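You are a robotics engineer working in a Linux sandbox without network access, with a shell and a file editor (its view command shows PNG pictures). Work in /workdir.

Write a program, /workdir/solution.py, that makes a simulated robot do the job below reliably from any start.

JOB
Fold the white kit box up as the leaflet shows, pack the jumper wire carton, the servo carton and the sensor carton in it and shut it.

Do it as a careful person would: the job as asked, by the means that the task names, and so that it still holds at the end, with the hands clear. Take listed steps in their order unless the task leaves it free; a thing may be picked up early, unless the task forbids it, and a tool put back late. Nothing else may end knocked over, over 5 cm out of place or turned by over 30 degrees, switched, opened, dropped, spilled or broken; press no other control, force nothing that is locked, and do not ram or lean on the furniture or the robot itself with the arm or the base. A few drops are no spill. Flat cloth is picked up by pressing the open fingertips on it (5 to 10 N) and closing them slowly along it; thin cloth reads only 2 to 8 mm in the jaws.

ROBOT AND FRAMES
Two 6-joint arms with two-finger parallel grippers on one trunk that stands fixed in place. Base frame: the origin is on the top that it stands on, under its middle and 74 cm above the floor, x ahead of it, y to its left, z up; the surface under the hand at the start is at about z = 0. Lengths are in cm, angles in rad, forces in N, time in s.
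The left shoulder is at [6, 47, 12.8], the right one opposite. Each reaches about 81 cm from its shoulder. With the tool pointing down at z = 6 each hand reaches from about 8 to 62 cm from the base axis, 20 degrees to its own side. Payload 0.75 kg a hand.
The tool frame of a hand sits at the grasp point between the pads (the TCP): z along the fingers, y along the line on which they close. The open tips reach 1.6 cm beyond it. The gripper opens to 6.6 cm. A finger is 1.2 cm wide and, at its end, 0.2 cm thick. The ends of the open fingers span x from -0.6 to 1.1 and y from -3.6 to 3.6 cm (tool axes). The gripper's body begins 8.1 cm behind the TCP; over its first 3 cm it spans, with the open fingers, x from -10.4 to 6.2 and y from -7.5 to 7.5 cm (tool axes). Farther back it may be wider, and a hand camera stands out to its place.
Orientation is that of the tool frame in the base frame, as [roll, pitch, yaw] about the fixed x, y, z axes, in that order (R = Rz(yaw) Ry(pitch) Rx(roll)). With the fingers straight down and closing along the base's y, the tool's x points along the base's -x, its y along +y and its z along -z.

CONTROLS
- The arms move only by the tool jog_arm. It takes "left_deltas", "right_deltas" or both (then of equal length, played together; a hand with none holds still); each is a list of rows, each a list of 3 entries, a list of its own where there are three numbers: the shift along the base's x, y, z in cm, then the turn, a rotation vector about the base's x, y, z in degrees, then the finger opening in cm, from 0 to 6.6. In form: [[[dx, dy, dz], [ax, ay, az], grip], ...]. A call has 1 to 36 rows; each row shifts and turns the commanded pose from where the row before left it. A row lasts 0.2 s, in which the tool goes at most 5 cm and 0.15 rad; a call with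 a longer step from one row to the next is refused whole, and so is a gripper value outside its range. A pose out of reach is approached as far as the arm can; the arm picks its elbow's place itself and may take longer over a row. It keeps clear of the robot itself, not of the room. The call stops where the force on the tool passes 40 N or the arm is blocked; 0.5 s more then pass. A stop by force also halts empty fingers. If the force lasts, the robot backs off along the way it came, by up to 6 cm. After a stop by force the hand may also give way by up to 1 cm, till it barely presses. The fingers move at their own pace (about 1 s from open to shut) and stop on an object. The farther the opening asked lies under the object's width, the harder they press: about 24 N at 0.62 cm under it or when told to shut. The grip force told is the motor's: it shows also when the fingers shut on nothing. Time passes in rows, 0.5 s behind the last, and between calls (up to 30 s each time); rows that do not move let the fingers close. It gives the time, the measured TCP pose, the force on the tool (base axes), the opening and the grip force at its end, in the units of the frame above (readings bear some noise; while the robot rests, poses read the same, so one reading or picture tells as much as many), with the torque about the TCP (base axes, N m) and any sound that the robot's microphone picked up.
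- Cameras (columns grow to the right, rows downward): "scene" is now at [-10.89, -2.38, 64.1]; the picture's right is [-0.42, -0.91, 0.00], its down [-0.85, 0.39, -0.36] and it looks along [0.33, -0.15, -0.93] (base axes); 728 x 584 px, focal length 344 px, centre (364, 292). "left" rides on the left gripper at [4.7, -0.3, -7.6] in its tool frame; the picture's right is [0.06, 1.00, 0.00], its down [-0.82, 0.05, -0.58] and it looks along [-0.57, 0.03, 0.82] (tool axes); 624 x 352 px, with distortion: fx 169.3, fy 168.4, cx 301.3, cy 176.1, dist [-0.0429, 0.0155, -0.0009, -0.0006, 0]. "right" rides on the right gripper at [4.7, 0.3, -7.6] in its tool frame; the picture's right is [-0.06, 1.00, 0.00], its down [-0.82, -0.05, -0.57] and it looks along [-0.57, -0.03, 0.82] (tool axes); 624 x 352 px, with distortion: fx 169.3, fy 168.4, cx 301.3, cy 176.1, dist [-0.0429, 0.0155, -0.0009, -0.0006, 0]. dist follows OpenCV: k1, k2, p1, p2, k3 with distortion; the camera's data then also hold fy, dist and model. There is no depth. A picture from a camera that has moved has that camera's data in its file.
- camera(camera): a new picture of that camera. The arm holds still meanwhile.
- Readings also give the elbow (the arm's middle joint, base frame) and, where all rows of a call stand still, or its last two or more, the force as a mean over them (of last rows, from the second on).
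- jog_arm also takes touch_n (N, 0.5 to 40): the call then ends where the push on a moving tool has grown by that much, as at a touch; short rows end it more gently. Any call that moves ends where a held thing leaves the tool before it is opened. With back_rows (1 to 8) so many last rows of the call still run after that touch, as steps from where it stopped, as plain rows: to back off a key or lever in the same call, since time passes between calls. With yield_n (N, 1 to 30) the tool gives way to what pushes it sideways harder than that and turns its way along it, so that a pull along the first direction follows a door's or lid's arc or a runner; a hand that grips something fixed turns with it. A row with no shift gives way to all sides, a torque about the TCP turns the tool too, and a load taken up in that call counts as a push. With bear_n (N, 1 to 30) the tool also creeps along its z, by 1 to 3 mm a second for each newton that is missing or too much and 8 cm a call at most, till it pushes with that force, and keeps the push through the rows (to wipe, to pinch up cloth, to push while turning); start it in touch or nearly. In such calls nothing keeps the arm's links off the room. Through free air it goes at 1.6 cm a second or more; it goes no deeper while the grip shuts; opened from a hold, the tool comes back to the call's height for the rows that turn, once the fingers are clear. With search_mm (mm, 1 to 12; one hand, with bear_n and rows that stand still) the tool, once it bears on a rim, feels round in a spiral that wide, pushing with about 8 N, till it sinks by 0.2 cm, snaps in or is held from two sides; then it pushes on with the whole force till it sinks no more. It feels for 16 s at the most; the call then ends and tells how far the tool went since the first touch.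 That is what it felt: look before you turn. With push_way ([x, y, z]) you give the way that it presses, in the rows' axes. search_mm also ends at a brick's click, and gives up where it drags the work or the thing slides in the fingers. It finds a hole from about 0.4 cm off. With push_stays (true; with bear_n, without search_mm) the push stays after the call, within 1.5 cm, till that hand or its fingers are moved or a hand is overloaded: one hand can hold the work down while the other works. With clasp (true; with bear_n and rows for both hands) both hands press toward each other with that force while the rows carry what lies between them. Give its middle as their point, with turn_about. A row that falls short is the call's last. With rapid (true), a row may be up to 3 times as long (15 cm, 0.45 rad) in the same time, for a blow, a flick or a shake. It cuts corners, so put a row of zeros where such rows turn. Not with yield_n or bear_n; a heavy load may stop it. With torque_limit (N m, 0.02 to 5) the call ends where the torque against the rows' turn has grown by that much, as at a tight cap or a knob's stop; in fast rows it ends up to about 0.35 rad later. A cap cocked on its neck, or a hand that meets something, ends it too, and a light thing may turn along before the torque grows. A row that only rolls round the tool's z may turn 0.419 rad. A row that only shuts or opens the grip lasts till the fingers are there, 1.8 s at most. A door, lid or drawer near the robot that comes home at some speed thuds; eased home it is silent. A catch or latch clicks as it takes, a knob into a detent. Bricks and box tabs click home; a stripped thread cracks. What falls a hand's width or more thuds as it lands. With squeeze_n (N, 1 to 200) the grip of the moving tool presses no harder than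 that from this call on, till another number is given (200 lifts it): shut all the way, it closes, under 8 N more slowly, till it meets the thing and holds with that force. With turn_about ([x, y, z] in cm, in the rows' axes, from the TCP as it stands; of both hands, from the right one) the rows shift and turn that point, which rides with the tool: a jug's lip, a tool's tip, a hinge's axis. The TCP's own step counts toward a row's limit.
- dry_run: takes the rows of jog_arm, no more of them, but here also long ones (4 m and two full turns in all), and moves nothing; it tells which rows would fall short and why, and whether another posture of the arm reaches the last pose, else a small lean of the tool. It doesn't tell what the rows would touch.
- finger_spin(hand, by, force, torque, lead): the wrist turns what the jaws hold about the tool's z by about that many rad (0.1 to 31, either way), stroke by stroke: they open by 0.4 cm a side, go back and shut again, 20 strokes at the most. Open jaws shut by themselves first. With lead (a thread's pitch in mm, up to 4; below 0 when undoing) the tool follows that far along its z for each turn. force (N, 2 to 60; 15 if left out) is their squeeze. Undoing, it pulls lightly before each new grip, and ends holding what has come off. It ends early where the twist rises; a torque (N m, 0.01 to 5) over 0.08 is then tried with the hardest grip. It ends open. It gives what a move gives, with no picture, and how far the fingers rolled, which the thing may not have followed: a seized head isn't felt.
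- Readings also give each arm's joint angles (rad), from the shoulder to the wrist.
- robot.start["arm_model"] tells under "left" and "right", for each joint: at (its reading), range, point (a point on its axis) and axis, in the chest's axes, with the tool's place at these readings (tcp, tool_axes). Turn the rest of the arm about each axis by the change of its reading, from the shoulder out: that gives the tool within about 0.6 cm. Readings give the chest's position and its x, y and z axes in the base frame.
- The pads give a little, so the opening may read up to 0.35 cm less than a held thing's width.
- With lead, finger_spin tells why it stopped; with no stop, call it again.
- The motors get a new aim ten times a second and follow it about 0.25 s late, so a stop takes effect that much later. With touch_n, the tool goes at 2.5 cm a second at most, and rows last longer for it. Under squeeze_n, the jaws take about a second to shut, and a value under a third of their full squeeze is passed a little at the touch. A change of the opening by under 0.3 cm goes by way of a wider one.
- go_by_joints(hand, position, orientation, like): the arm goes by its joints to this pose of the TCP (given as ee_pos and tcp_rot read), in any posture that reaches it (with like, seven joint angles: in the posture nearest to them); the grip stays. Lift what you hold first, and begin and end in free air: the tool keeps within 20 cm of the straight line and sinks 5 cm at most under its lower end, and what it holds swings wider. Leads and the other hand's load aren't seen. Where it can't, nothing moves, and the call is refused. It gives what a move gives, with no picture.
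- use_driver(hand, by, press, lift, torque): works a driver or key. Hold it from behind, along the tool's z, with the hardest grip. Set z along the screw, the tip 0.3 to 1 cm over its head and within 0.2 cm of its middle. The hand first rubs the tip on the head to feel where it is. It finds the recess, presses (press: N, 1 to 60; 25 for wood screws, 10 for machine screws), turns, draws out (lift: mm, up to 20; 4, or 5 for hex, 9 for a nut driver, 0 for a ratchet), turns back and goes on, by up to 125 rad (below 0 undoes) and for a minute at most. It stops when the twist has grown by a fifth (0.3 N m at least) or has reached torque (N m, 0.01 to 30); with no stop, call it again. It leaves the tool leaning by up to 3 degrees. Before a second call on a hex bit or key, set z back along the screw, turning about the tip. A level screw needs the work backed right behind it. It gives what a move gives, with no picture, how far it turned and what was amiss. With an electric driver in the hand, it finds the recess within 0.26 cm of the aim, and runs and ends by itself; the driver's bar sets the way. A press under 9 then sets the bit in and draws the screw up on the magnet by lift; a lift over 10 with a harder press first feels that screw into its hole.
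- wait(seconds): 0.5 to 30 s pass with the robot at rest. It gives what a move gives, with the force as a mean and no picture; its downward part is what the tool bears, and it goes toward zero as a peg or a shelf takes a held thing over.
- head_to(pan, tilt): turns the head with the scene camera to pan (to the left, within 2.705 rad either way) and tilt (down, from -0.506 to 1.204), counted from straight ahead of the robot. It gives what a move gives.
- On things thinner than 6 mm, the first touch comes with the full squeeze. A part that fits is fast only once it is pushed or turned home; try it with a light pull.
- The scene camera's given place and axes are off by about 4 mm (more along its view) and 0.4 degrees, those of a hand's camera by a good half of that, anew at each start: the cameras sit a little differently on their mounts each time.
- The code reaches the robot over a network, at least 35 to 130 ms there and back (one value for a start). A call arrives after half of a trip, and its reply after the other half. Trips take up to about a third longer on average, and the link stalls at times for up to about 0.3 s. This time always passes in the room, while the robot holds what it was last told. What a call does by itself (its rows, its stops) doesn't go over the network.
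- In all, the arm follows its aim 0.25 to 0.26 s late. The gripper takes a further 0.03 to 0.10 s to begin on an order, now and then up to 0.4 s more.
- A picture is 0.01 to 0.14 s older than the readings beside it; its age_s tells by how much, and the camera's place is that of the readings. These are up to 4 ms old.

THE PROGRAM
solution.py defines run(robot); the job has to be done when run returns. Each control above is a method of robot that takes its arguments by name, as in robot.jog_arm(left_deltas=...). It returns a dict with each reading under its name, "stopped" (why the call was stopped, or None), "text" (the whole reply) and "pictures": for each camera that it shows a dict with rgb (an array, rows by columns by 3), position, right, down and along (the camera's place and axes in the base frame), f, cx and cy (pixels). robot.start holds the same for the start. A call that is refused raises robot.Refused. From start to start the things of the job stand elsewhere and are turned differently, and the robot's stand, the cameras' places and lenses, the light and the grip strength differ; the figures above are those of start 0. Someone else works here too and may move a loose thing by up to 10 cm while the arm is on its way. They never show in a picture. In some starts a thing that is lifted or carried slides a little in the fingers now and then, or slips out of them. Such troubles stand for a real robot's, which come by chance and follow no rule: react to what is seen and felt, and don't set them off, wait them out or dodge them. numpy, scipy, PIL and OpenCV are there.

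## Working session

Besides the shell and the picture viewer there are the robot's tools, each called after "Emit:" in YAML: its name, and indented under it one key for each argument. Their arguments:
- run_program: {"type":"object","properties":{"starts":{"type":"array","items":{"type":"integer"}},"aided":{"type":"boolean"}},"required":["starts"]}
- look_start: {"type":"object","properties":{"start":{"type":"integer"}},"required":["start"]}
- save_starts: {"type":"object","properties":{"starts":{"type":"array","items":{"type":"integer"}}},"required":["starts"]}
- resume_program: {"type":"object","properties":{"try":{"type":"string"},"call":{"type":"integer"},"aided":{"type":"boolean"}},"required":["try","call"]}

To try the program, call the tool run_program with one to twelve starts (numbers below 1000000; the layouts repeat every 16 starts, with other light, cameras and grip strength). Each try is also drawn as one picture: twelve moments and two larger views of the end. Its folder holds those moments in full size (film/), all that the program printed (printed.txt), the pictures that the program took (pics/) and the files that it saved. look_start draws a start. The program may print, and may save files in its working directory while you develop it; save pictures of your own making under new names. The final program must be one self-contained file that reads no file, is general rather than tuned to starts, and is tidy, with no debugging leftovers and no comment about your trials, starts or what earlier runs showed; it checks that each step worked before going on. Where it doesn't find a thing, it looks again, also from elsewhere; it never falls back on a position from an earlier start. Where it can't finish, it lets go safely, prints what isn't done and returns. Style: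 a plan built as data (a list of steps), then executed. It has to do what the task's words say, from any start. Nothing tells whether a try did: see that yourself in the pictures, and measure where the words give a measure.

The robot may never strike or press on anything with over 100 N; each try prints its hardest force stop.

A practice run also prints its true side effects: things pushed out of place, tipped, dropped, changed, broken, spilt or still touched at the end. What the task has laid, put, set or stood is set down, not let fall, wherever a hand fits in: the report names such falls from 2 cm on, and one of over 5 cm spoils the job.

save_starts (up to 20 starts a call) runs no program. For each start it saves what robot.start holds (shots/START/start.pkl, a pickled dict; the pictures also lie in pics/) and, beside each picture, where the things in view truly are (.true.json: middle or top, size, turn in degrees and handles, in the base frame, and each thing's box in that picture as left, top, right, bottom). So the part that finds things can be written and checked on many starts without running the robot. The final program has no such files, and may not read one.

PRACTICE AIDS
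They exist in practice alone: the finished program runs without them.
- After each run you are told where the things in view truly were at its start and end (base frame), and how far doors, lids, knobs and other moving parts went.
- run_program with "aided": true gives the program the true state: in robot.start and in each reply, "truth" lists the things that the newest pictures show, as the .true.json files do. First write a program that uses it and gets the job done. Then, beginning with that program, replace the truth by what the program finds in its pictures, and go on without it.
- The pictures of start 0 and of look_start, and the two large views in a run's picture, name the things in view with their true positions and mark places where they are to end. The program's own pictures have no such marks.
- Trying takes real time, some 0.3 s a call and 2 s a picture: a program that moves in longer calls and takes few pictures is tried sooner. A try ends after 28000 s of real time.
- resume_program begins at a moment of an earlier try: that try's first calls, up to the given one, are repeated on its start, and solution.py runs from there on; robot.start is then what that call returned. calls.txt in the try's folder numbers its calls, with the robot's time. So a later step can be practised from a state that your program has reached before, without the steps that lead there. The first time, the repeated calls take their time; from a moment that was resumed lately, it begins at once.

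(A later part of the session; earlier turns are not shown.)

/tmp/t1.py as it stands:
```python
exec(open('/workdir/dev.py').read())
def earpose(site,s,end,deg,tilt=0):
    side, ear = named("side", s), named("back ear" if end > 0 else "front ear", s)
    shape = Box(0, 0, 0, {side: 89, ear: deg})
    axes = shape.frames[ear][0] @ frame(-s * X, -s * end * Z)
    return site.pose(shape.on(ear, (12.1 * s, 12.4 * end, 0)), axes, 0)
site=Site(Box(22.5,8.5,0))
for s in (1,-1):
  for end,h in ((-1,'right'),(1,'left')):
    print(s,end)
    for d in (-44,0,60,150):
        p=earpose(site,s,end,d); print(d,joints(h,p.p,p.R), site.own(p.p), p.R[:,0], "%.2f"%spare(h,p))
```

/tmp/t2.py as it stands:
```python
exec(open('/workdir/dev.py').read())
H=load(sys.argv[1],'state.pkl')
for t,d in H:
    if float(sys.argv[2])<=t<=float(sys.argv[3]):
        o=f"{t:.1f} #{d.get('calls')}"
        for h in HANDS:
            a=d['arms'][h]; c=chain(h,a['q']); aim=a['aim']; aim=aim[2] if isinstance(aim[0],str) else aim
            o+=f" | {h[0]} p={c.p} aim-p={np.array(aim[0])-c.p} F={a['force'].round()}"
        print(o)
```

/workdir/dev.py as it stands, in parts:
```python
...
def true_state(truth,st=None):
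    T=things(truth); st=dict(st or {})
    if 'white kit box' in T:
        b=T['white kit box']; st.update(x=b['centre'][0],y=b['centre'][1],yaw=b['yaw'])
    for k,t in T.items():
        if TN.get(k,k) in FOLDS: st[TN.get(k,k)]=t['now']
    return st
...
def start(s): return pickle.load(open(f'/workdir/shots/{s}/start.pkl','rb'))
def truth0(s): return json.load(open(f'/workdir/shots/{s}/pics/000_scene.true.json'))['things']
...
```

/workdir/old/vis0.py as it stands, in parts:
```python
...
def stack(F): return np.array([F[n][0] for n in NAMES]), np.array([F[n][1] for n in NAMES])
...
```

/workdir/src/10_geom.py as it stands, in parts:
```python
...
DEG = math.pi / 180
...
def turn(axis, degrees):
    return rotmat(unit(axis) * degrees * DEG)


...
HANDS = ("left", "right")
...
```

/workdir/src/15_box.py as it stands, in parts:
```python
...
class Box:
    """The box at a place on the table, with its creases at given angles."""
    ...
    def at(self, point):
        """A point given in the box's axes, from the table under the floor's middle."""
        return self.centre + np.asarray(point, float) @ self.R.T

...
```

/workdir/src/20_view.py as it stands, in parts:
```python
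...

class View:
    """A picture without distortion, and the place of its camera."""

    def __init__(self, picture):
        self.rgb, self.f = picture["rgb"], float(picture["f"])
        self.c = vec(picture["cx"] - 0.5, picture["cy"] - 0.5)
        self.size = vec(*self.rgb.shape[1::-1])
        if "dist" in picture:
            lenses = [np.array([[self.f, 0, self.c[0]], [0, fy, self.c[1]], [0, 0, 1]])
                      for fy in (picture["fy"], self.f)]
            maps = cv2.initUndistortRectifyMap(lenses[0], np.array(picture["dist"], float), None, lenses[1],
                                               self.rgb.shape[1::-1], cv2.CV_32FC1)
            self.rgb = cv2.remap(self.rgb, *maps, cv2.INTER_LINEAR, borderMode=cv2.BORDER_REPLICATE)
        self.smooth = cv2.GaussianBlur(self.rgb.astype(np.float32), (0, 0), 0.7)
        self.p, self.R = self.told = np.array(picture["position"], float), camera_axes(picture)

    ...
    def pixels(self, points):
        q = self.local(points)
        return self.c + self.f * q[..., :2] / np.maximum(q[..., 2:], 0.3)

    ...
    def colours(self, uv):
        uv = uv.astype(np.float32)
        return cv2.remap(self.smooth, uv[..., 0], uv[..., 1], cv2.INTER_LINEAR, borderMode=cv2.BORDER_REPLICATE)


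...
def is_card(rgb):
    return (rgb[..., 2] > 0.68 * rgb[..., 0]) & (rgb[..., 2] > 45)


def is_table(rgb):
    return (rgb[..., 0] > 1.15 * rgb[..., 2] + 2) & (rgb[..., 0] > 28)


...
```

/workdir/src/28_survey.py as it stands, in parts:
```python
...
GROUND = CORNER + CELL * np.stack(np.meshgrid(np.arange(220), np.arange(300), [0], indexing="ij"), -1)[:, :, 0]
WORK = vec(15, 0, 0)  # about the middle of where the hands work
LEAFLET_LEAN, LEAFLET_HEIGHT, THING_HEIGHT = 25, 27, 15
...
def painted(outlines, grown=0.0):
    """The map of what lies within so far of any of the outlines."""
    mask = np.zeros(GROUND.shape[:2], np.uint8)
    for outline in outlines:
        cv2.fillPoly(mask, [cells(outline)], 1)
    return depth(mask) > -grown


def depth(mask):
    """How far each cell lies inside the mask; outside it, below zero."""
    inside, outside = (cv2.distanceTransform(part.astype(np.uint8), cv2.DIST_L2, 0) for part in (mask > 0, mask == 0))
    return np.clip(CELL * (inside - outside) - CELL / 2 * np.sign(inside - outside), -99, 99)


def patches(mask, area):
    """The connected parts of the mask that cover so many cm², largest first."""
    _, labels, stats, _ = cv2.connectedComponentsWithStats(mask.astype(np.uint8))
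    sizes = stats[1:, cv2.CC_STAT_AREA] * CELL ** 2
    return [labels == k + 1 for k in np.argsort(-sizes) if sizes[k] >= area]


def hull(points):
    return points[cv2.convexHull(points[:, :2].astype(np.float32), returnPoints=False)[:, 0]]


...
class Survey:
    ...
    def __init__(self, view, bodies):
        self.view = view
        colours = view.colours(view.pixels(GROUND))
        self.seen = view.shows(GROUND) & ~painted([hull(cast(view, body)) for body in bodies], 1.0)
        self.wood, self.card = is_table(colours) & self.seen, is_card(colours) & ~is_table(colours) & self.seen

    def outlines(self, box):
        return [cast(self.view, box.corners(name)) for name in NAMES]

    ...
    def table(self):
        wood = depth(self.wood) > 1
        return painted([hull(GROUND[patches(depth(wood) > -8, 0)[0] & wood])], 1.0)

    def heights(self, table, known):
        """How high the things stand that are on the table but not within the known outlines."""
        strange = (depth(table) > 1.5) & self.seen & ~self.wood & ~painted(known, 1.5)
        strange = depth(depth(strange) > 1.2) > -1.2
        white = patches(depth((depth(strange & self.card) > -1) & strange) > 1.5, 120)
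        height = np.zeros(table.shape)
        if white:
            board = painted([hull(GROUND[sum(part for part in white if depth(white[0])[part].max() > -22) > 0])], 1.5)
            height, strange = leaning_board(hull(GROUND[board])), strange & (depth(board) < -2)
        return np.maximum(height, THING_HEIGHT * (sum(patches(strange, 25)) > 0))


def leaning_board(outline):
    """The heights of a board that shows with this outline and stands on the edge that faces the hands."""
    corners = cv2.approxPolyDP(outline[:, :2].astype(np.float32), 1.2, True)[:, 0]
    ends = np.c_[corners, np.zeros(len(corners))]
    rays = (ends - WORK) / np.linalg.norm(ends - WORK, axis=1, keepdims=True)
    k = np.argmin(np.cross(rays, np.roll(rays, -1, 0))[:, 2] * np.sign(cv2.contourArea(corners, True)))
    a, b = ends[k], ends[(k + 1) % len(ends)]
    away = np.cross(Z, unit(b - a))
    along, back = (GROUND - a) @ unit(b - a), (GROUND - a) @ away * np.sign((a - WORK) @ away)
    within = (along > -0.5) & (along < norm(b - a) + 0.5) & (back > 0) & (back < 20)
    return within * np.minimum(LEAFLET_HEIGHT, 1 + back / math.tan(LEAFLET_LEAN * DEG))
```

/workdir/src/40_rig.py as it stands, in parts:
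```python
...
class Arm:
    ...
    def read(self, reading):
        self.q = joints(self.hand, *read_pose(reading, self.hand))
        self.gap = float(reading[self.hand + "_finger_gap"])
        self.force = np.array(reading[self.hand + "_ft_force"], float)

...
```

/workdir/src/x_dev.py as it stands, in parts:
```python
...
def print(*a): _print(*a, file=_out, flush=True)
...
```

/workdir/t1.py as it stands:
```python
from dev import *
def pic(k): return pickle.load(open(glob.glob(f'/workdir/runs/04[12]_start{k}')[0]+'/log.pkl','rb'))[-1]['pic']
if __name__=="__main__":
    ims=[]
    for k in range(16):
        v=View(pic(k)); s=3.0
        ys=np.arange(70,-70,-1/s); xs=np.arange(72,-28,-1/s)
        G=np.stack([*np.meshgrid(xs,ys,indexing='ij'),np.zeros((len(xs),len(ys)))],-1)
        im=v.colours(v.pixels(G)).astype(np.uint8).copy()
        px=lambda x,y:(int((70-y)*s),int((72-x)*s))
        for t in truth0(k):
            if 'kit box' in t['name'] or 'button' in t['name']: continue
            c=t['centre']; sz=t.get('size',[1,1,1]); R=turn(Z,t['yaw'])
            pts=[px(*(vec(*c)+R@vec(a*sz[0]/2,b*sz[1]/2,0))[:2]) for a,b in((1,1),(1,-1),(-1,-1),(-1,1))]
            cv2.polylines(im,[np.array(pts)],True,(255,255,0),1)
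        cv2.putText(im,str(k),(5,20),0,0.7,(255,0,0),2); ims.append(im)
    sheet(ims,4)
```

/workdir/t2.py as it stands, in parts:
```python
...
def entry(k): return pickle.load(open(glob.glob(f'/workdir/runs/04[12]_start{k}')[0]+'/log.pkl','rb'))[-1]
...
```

View /workdir/pics/a.png

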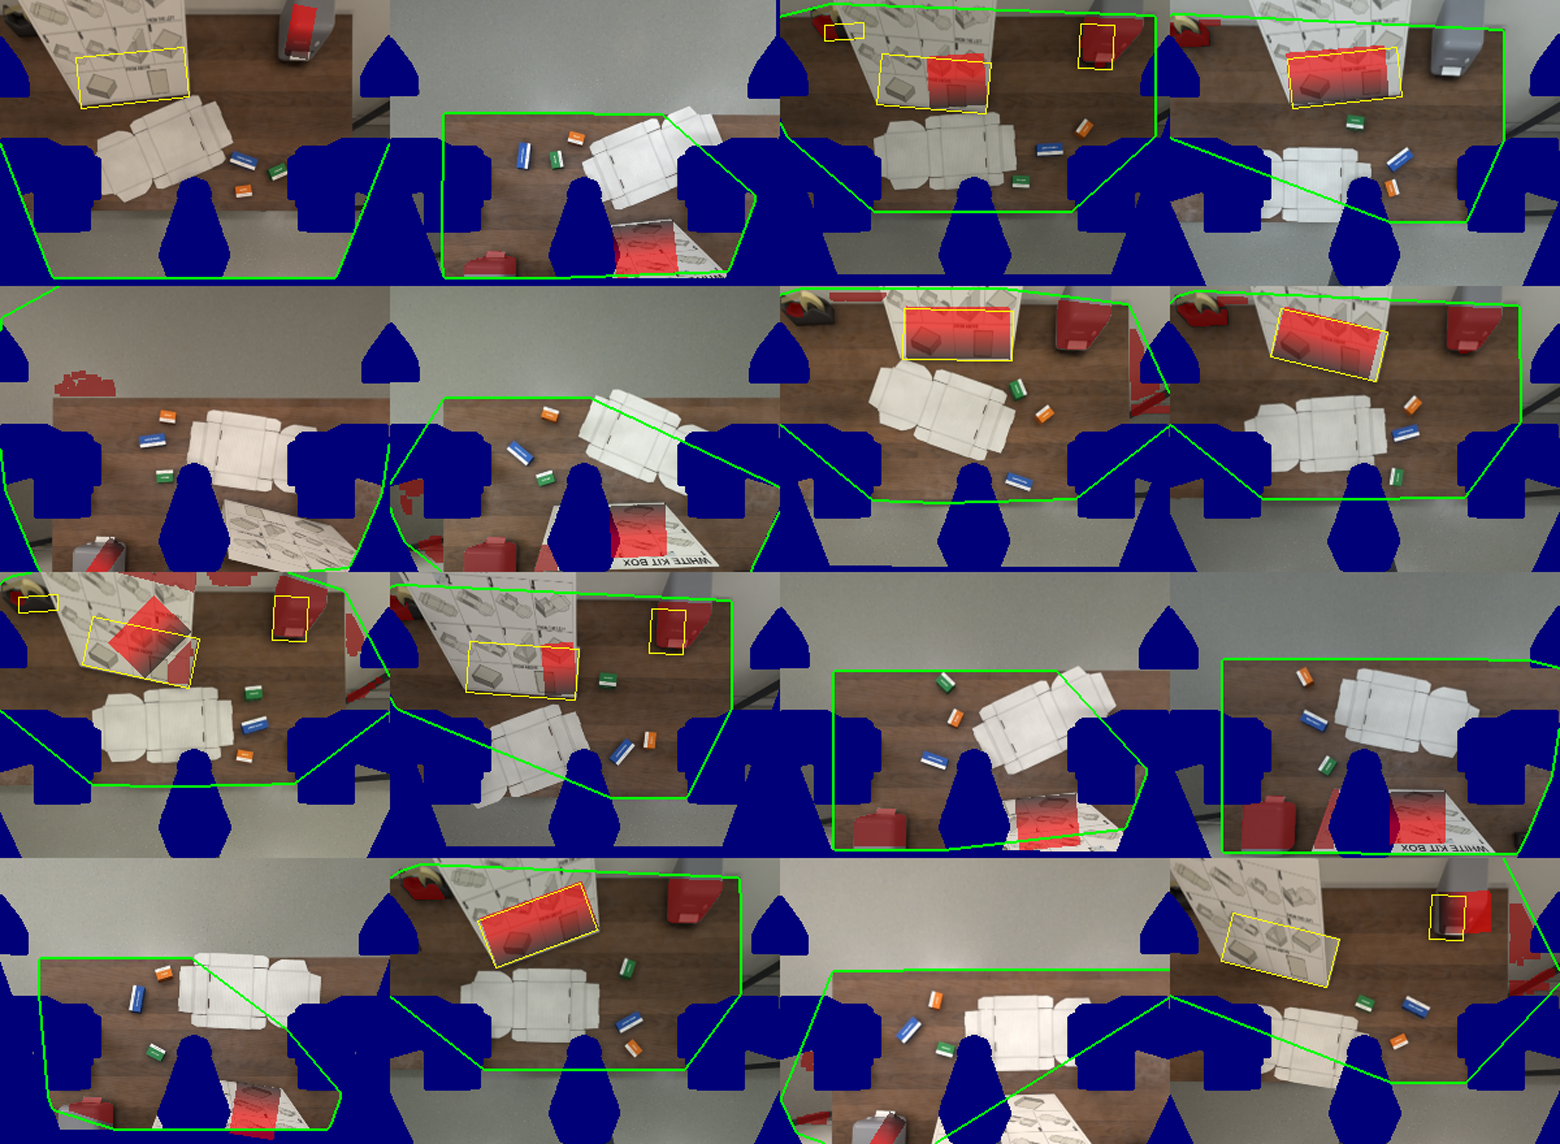

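```bash
cd /workdir; cat > t3.py <<'E'
from t2 import *
def white(rgb):
    px=rgb[::3,::3].reshape(-1,3).astype(float); px=px[px.max(1)<250]; m=px.min(1); top=px[m>=np.percentile(m,98)]
    return np.median(top/top.mean(1,keepdims=True),0)
for k in range(16):
    e=entry(k); v=View(e['pic']); T=true_state(truth0(k)); b=Box(T['x'],T['y'],T['yaw']); w=white(v.rgb)
    g=np.stack(np.meshgrid(np.arange(-8,9,2.),np.arange(-8,9,2.),[0]),-1).reshape(1,-1,3)
    card=v.colours(v.pixels(b.at(g)))[0]; card=card[card[:,2]>70]; sg=1 if abs(T['yaw'])<90 else -1
    tab=v.colours(v.pixels(np.stack(np.meshgrid(np.arange(19,29,.5),np.arange(-48,-25,.5)*sg,[0]),-1).reshape(1,-1,3)))[0]/w
    fl=v.colours(v.pixels(np.stack(np.meshgrid(np.arange(-25,-15,1.) if sg>0 else np.arange(46,66,1.),np.arange(15,30,1.),[0]),-1).reshape(1,-1,3)))[0]/w
    c=card/w; pr=lambda a:np.percentile(a,(5,50,95)).round(2)
    s=start(k); hw=[white(s['pictures'][h]['rgb']) for h in HANDS]
    print(k,w,'card',np.median(card,0).round(),pr(c[:,0]/c[:,2]),'tab',np.median(tab,0).round(),pr(tab[:,0]/tab[:,2]),pr(tab[:,0]/tab[:,1])[0],'floor',pr(fl[:,0]/fl[:,2])[2],'hands R/B',[round(h[0]/h[2],2) for h in hw])
E
python3 t3.py
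```

```text
0 [1.08 1.   0.92] card [186. 173. 158.] [1.   1.01 1.01] tab [77. 59. 47.] [1.58 1.66 1.77] 1.28 floor 1.03 hands R/B [np.float64(1.06), np.float64(1.07)]
1 [0.99 1.   1.  ] card [227. 228. 228.] [0.99 1.   1.01] tab [115.  90.  75.] [1.46 1.54 1.64] 1.25 floor 1.03 hands R/B [np.float64(1.04), np.float64(1.07)]
2 [1.03 1.02 0.95] card [160. 159. 148.] [1.   1.   1.01] tab [67. 51. 39.] [1.   1.72 6.3 ] 1.01 floor 1.03 hands R/B [np.float64(1.08), np.float64(1.16)]
3 [0.97 1.01 1.02] card [203. 211. 212.] [0.99 1.   1.01] tab [90. 70. 57.] [1.52 1.58 1.67] 1.25 floor 1.01 hands R/B [np.float64(1.03), np.float64(1.03)]
4 [1.06 1.   0.94] card [228. 216. 202.] [1.   1.   1.01] tab [110.  86.  71.] [1.48 1.56 1.62] 1.25 floor 1.06 hands R/B [np.float64(1.05), np.float64(1.09)]
5 [1.   1.02 0.98] card [227. 231. 223.] [1.   1.   1.02] tab [124.  97.  79.] [1.47 1.56 1.65] 1.24 floor 1.05 hands R/B [np.float64(1.07), np.float64(1.04)]
6 [1.03 1.01 0.95] card [213. 208. 194.] [1.   1.01 1.02] tab [95. 73. 56.] [1.58 1.68 4.44] 1.27 floor 1.04 hands R/B [np.float64(1.12), np.float64(1.12)]
7 [1.01 1.01 0.98] card [194. 195. 188.] [1.   1.   1.01] tab [87. 68. 54.] [1.53 1.61 1.72] 1.26 floor 1.03 hands R/B [np.float64(1.04), np.float64(1.05)]
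8 [1.04 1.02 0.94] card [205. 201. 184.] [1.   1.   1.01] tab [87. 68. 53.] [1.55 1.64 1.73] 1.26 floor 1.05 hands R/B [np.float64(1.17), np.float64(1.18)]
9 [1.02 1.01 0.97] card [180. 177. 171.] [0.99 1.   1.01] tab [76. 59. 47.] [1.53 1.61 1.73] 1.26 floor 1.02 hands R/B [np.float64(1.13), np.float64(1.17)]
10 [1.03 1.   0.97] card [225. 220. 213.] [1.   1.   1.01] tab [106.  84.  70.] [1.42 1.5  1.56] 1.22 floor 1.04 hands R/B [np.float64(1.07), np.float64(1.03)]
11 [0.99 1.01 1.01] card [191. 194. 195.] [0.99 1.   1.01] tab [87. 70. 59.] [1.4  1.48 1.55] 1.21 floor 1.02 hands R/B [np.float64(1.07), np.float64(1.0)]
12 [1.02 1.01 0.98] card [223. 220. 214.] [1.   1.   1.01] tab [118.  94.  80.] [1.4  1.47 1.51] 1.22 floor 1.04 hands R/B [np.float64(1.1), np.float64(1.1)]
13 [1.01 1.02 0.97] card [178. 179. 170.] [1.   1.   1.01] tab [73. 57. 45.] [1.56 1.64 1.74] 1.27 floor 1.02 hands R/B [np.float64(1.01), np.float64(0.97)]
14 [1.04 1.   0.96] card [252. 243. 234.] [0.98 0.99 1.01] tab [130. 104.  88.] [1.43 1.49 1.54] 1.23 floor 1.03 hands R/B [np.float64(1.07), np.float64(1.04)]
15 [1.06 1.01 0.93] card [210. 199. 183.] [1.   1.   1.01] tab [79. 61. 48.] [1.56 1.64 1.75] 1.28 floor 1.02 hands R/B [np.float64(1.18), np.float64(1.18)]
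```

```bash
cd /workdir; python3 - <<'E'
s=open('src/20_view.py').read()
s=s.replace('''class View:
    """A picture without distortion, and the place of its camera."""
''','''def colour_cast(rgb):
    """How the picture shows white, taken from its brightest parts."""
    pixels = rgb[::3, ::3].reshape(-1, 3).astype(np.float32)
    pixels = np.minimum(pixels[pixels.max(1) < 250], 255) + 1
    brightest = pixels[pixels.min(1) >= np.percentile(pixels.min(1), 98)]
    return np.clip(np.median(brightest / brightest.mean(1, keepdims=True), 0), 0.9, 1.1)


class View:
    """A picture without distortion and colour cast, and the place of its camera."""
'''.replace("np.minimum(pixels[pixels.max(1) < 250], 255) + 1","pixels[pixels.max(1) < 250] + 1"))
s=s.replace("cv2.GaussianBlur(self.rgb.astype(np.float32), (0, 0), 0.7)","cv2.GaussianBlur(self.rgb / colour_cast(self.rgb), (0, 0), 0.7)")
s=s.replace("(rgb[..., 2] > 0.68 * rgb[..., 0]) & (rgb[..., 2] > 45)","(rgb[..., 2] > 0.76 * rgb[..., 0]) & (rgb[..., 2] > 45)")
s=s.replace("(rgb[..., 0] > 1.15 * rgb[..., 2] + 2) & (rgb[..., 0] > 28)","(rgb[..., 0] > 1.2 * rgb[..., 2] + 2) & (rgb[..., 0] > 28)")
open('src/20_view.py','w').write(s)
s=open('src/28_survey.py').read()
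s=s.replace('''        return painted([hull(GROUND[patches(depth(wood) > -8, 0)[0] & wood])], 1.0)''','''        corners = cv2.boxPoints(cv2.minAreaRect(GROUND[patches(depth(wood) > -12, 0)[0] & wood][:, :2].astype(np.float32)))
        return painted([np.c_[corners, np.zeros(4)]], 1.0)''').replace("for body in bodies], 1.0)","for body in bodies], 0.5)")
open('src/28_survey.py','w').write(s)
E
python3 t2.py
```

```text
0 0.76 [ 0.6 -0.1] 1.0 0.9s
1 0.51 [-0.5  0.6] -2.0 0.8s
2 0.68 [ 0.  -0.2] -1.0 0.8s
3 0.39 [0.8 1. ] 1.0 0.7s
4 0.60 [ 0.5 -0.1] -1.0 0.7s
5 0.56 [ 0.2 -0.5] 0.0 0.7s
6 0.78 [-0.4  0.6] 1.0 0.7s
7 0.70 [-0.4 -0.6] -1.0 0.7s
8 0.72 [-0.2  0.4] 1.0 0.7s
9 0.42 [ 0.2 -0.4] 0.0 0.7s
10 0.59 [ 0.5 -0.4] -1.0 0.7s
11 0.73 [0. 0.] -1.0 0.6s
12 0.57 [ 0.  -0.5] 0.0 0.6s
13 0.68 [-0.2 -0.9] 1.0 0.7s
14 0.51 [ 0.1 -0.3] -1.0 0.7s
15 0.36 [ 0.1 -0.3] 0.0 0.7s
```

View /workdir/pics/a.png

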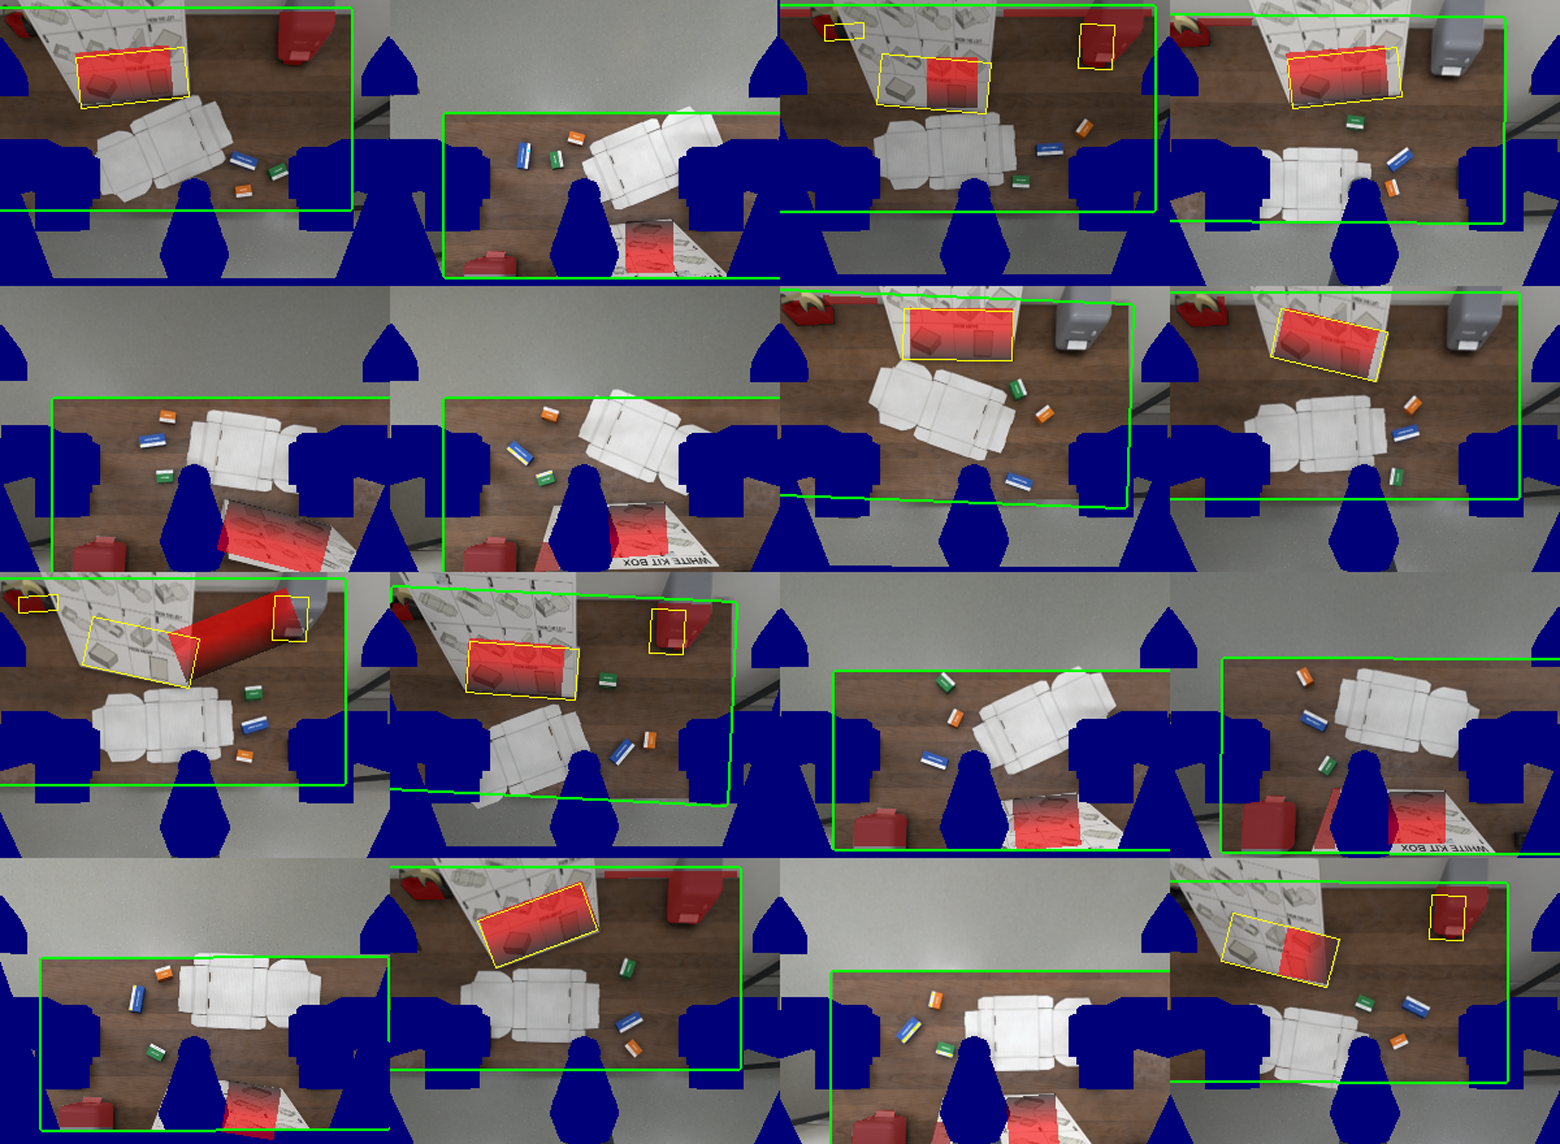

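```bash
cd /workdir; python3 - <<'E'
s=open('src/28_survey.py').read()
i=s.index("    def heights(self")
s=s[:i]+'''    def heights(self, table, known):
        """How high the things stand that are on the table but not within the known outlines."""
        strange = (depth(table) > 1.5) & self.seen & ~self.wood & ~painted(known, 1.0)
        strange = depth(depth(strange) > 2) > -2
        height = np.zeros(table.shape)
        for board in patches(strange & self.card, 150)[:1]:
            height = self.leaning_board(GROUND[board])
            strange &= ~painted([hull(GROUND[board])], 2.0)
        return np.maximum(height, THING_HEIGHT * (sum(patches(strange, 25)) > 0))

    def leaning_board(self, points):
        """The heights of the leaflet, which shows at these points and leans away from its foot."""
        def on_foot(away):
            back = points @ away
            return (back < np.percentile(back, 0.3) + 1).sum()

        away = max((turn(Z, a) @ X * np.sign(points[:, 0].mean() - WORK[0]) for a in range(-40, 41)), key=on_foot)
        foot, way = np.percentile(points @ away, 0.3), np.cross(Z, away)
        middle = np.median(points[points @ away < foot + 1] @ way)
        along, back = GROUND @ way - middle, GROUND @ away - foot
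        bare = along[(depth(self.wood) > 0.5) & (np.abs(back - 2.5) < 0.5)]
        within = (along > bare[bare < 0].max(initial=-42)) & (along < bare[bare > 0].min(initial=42))
        return within * (back > -0.3) * (back < 20) * np.clip(1.5 + back / math.tan(LEAFLET_LEAN * DEG), 0, LEAFLET_HEIGHT)
'''
open('src/28_survey.py','w').write(s)
E
python3 t2.py >/dev/null
```

```text
(no output)
```

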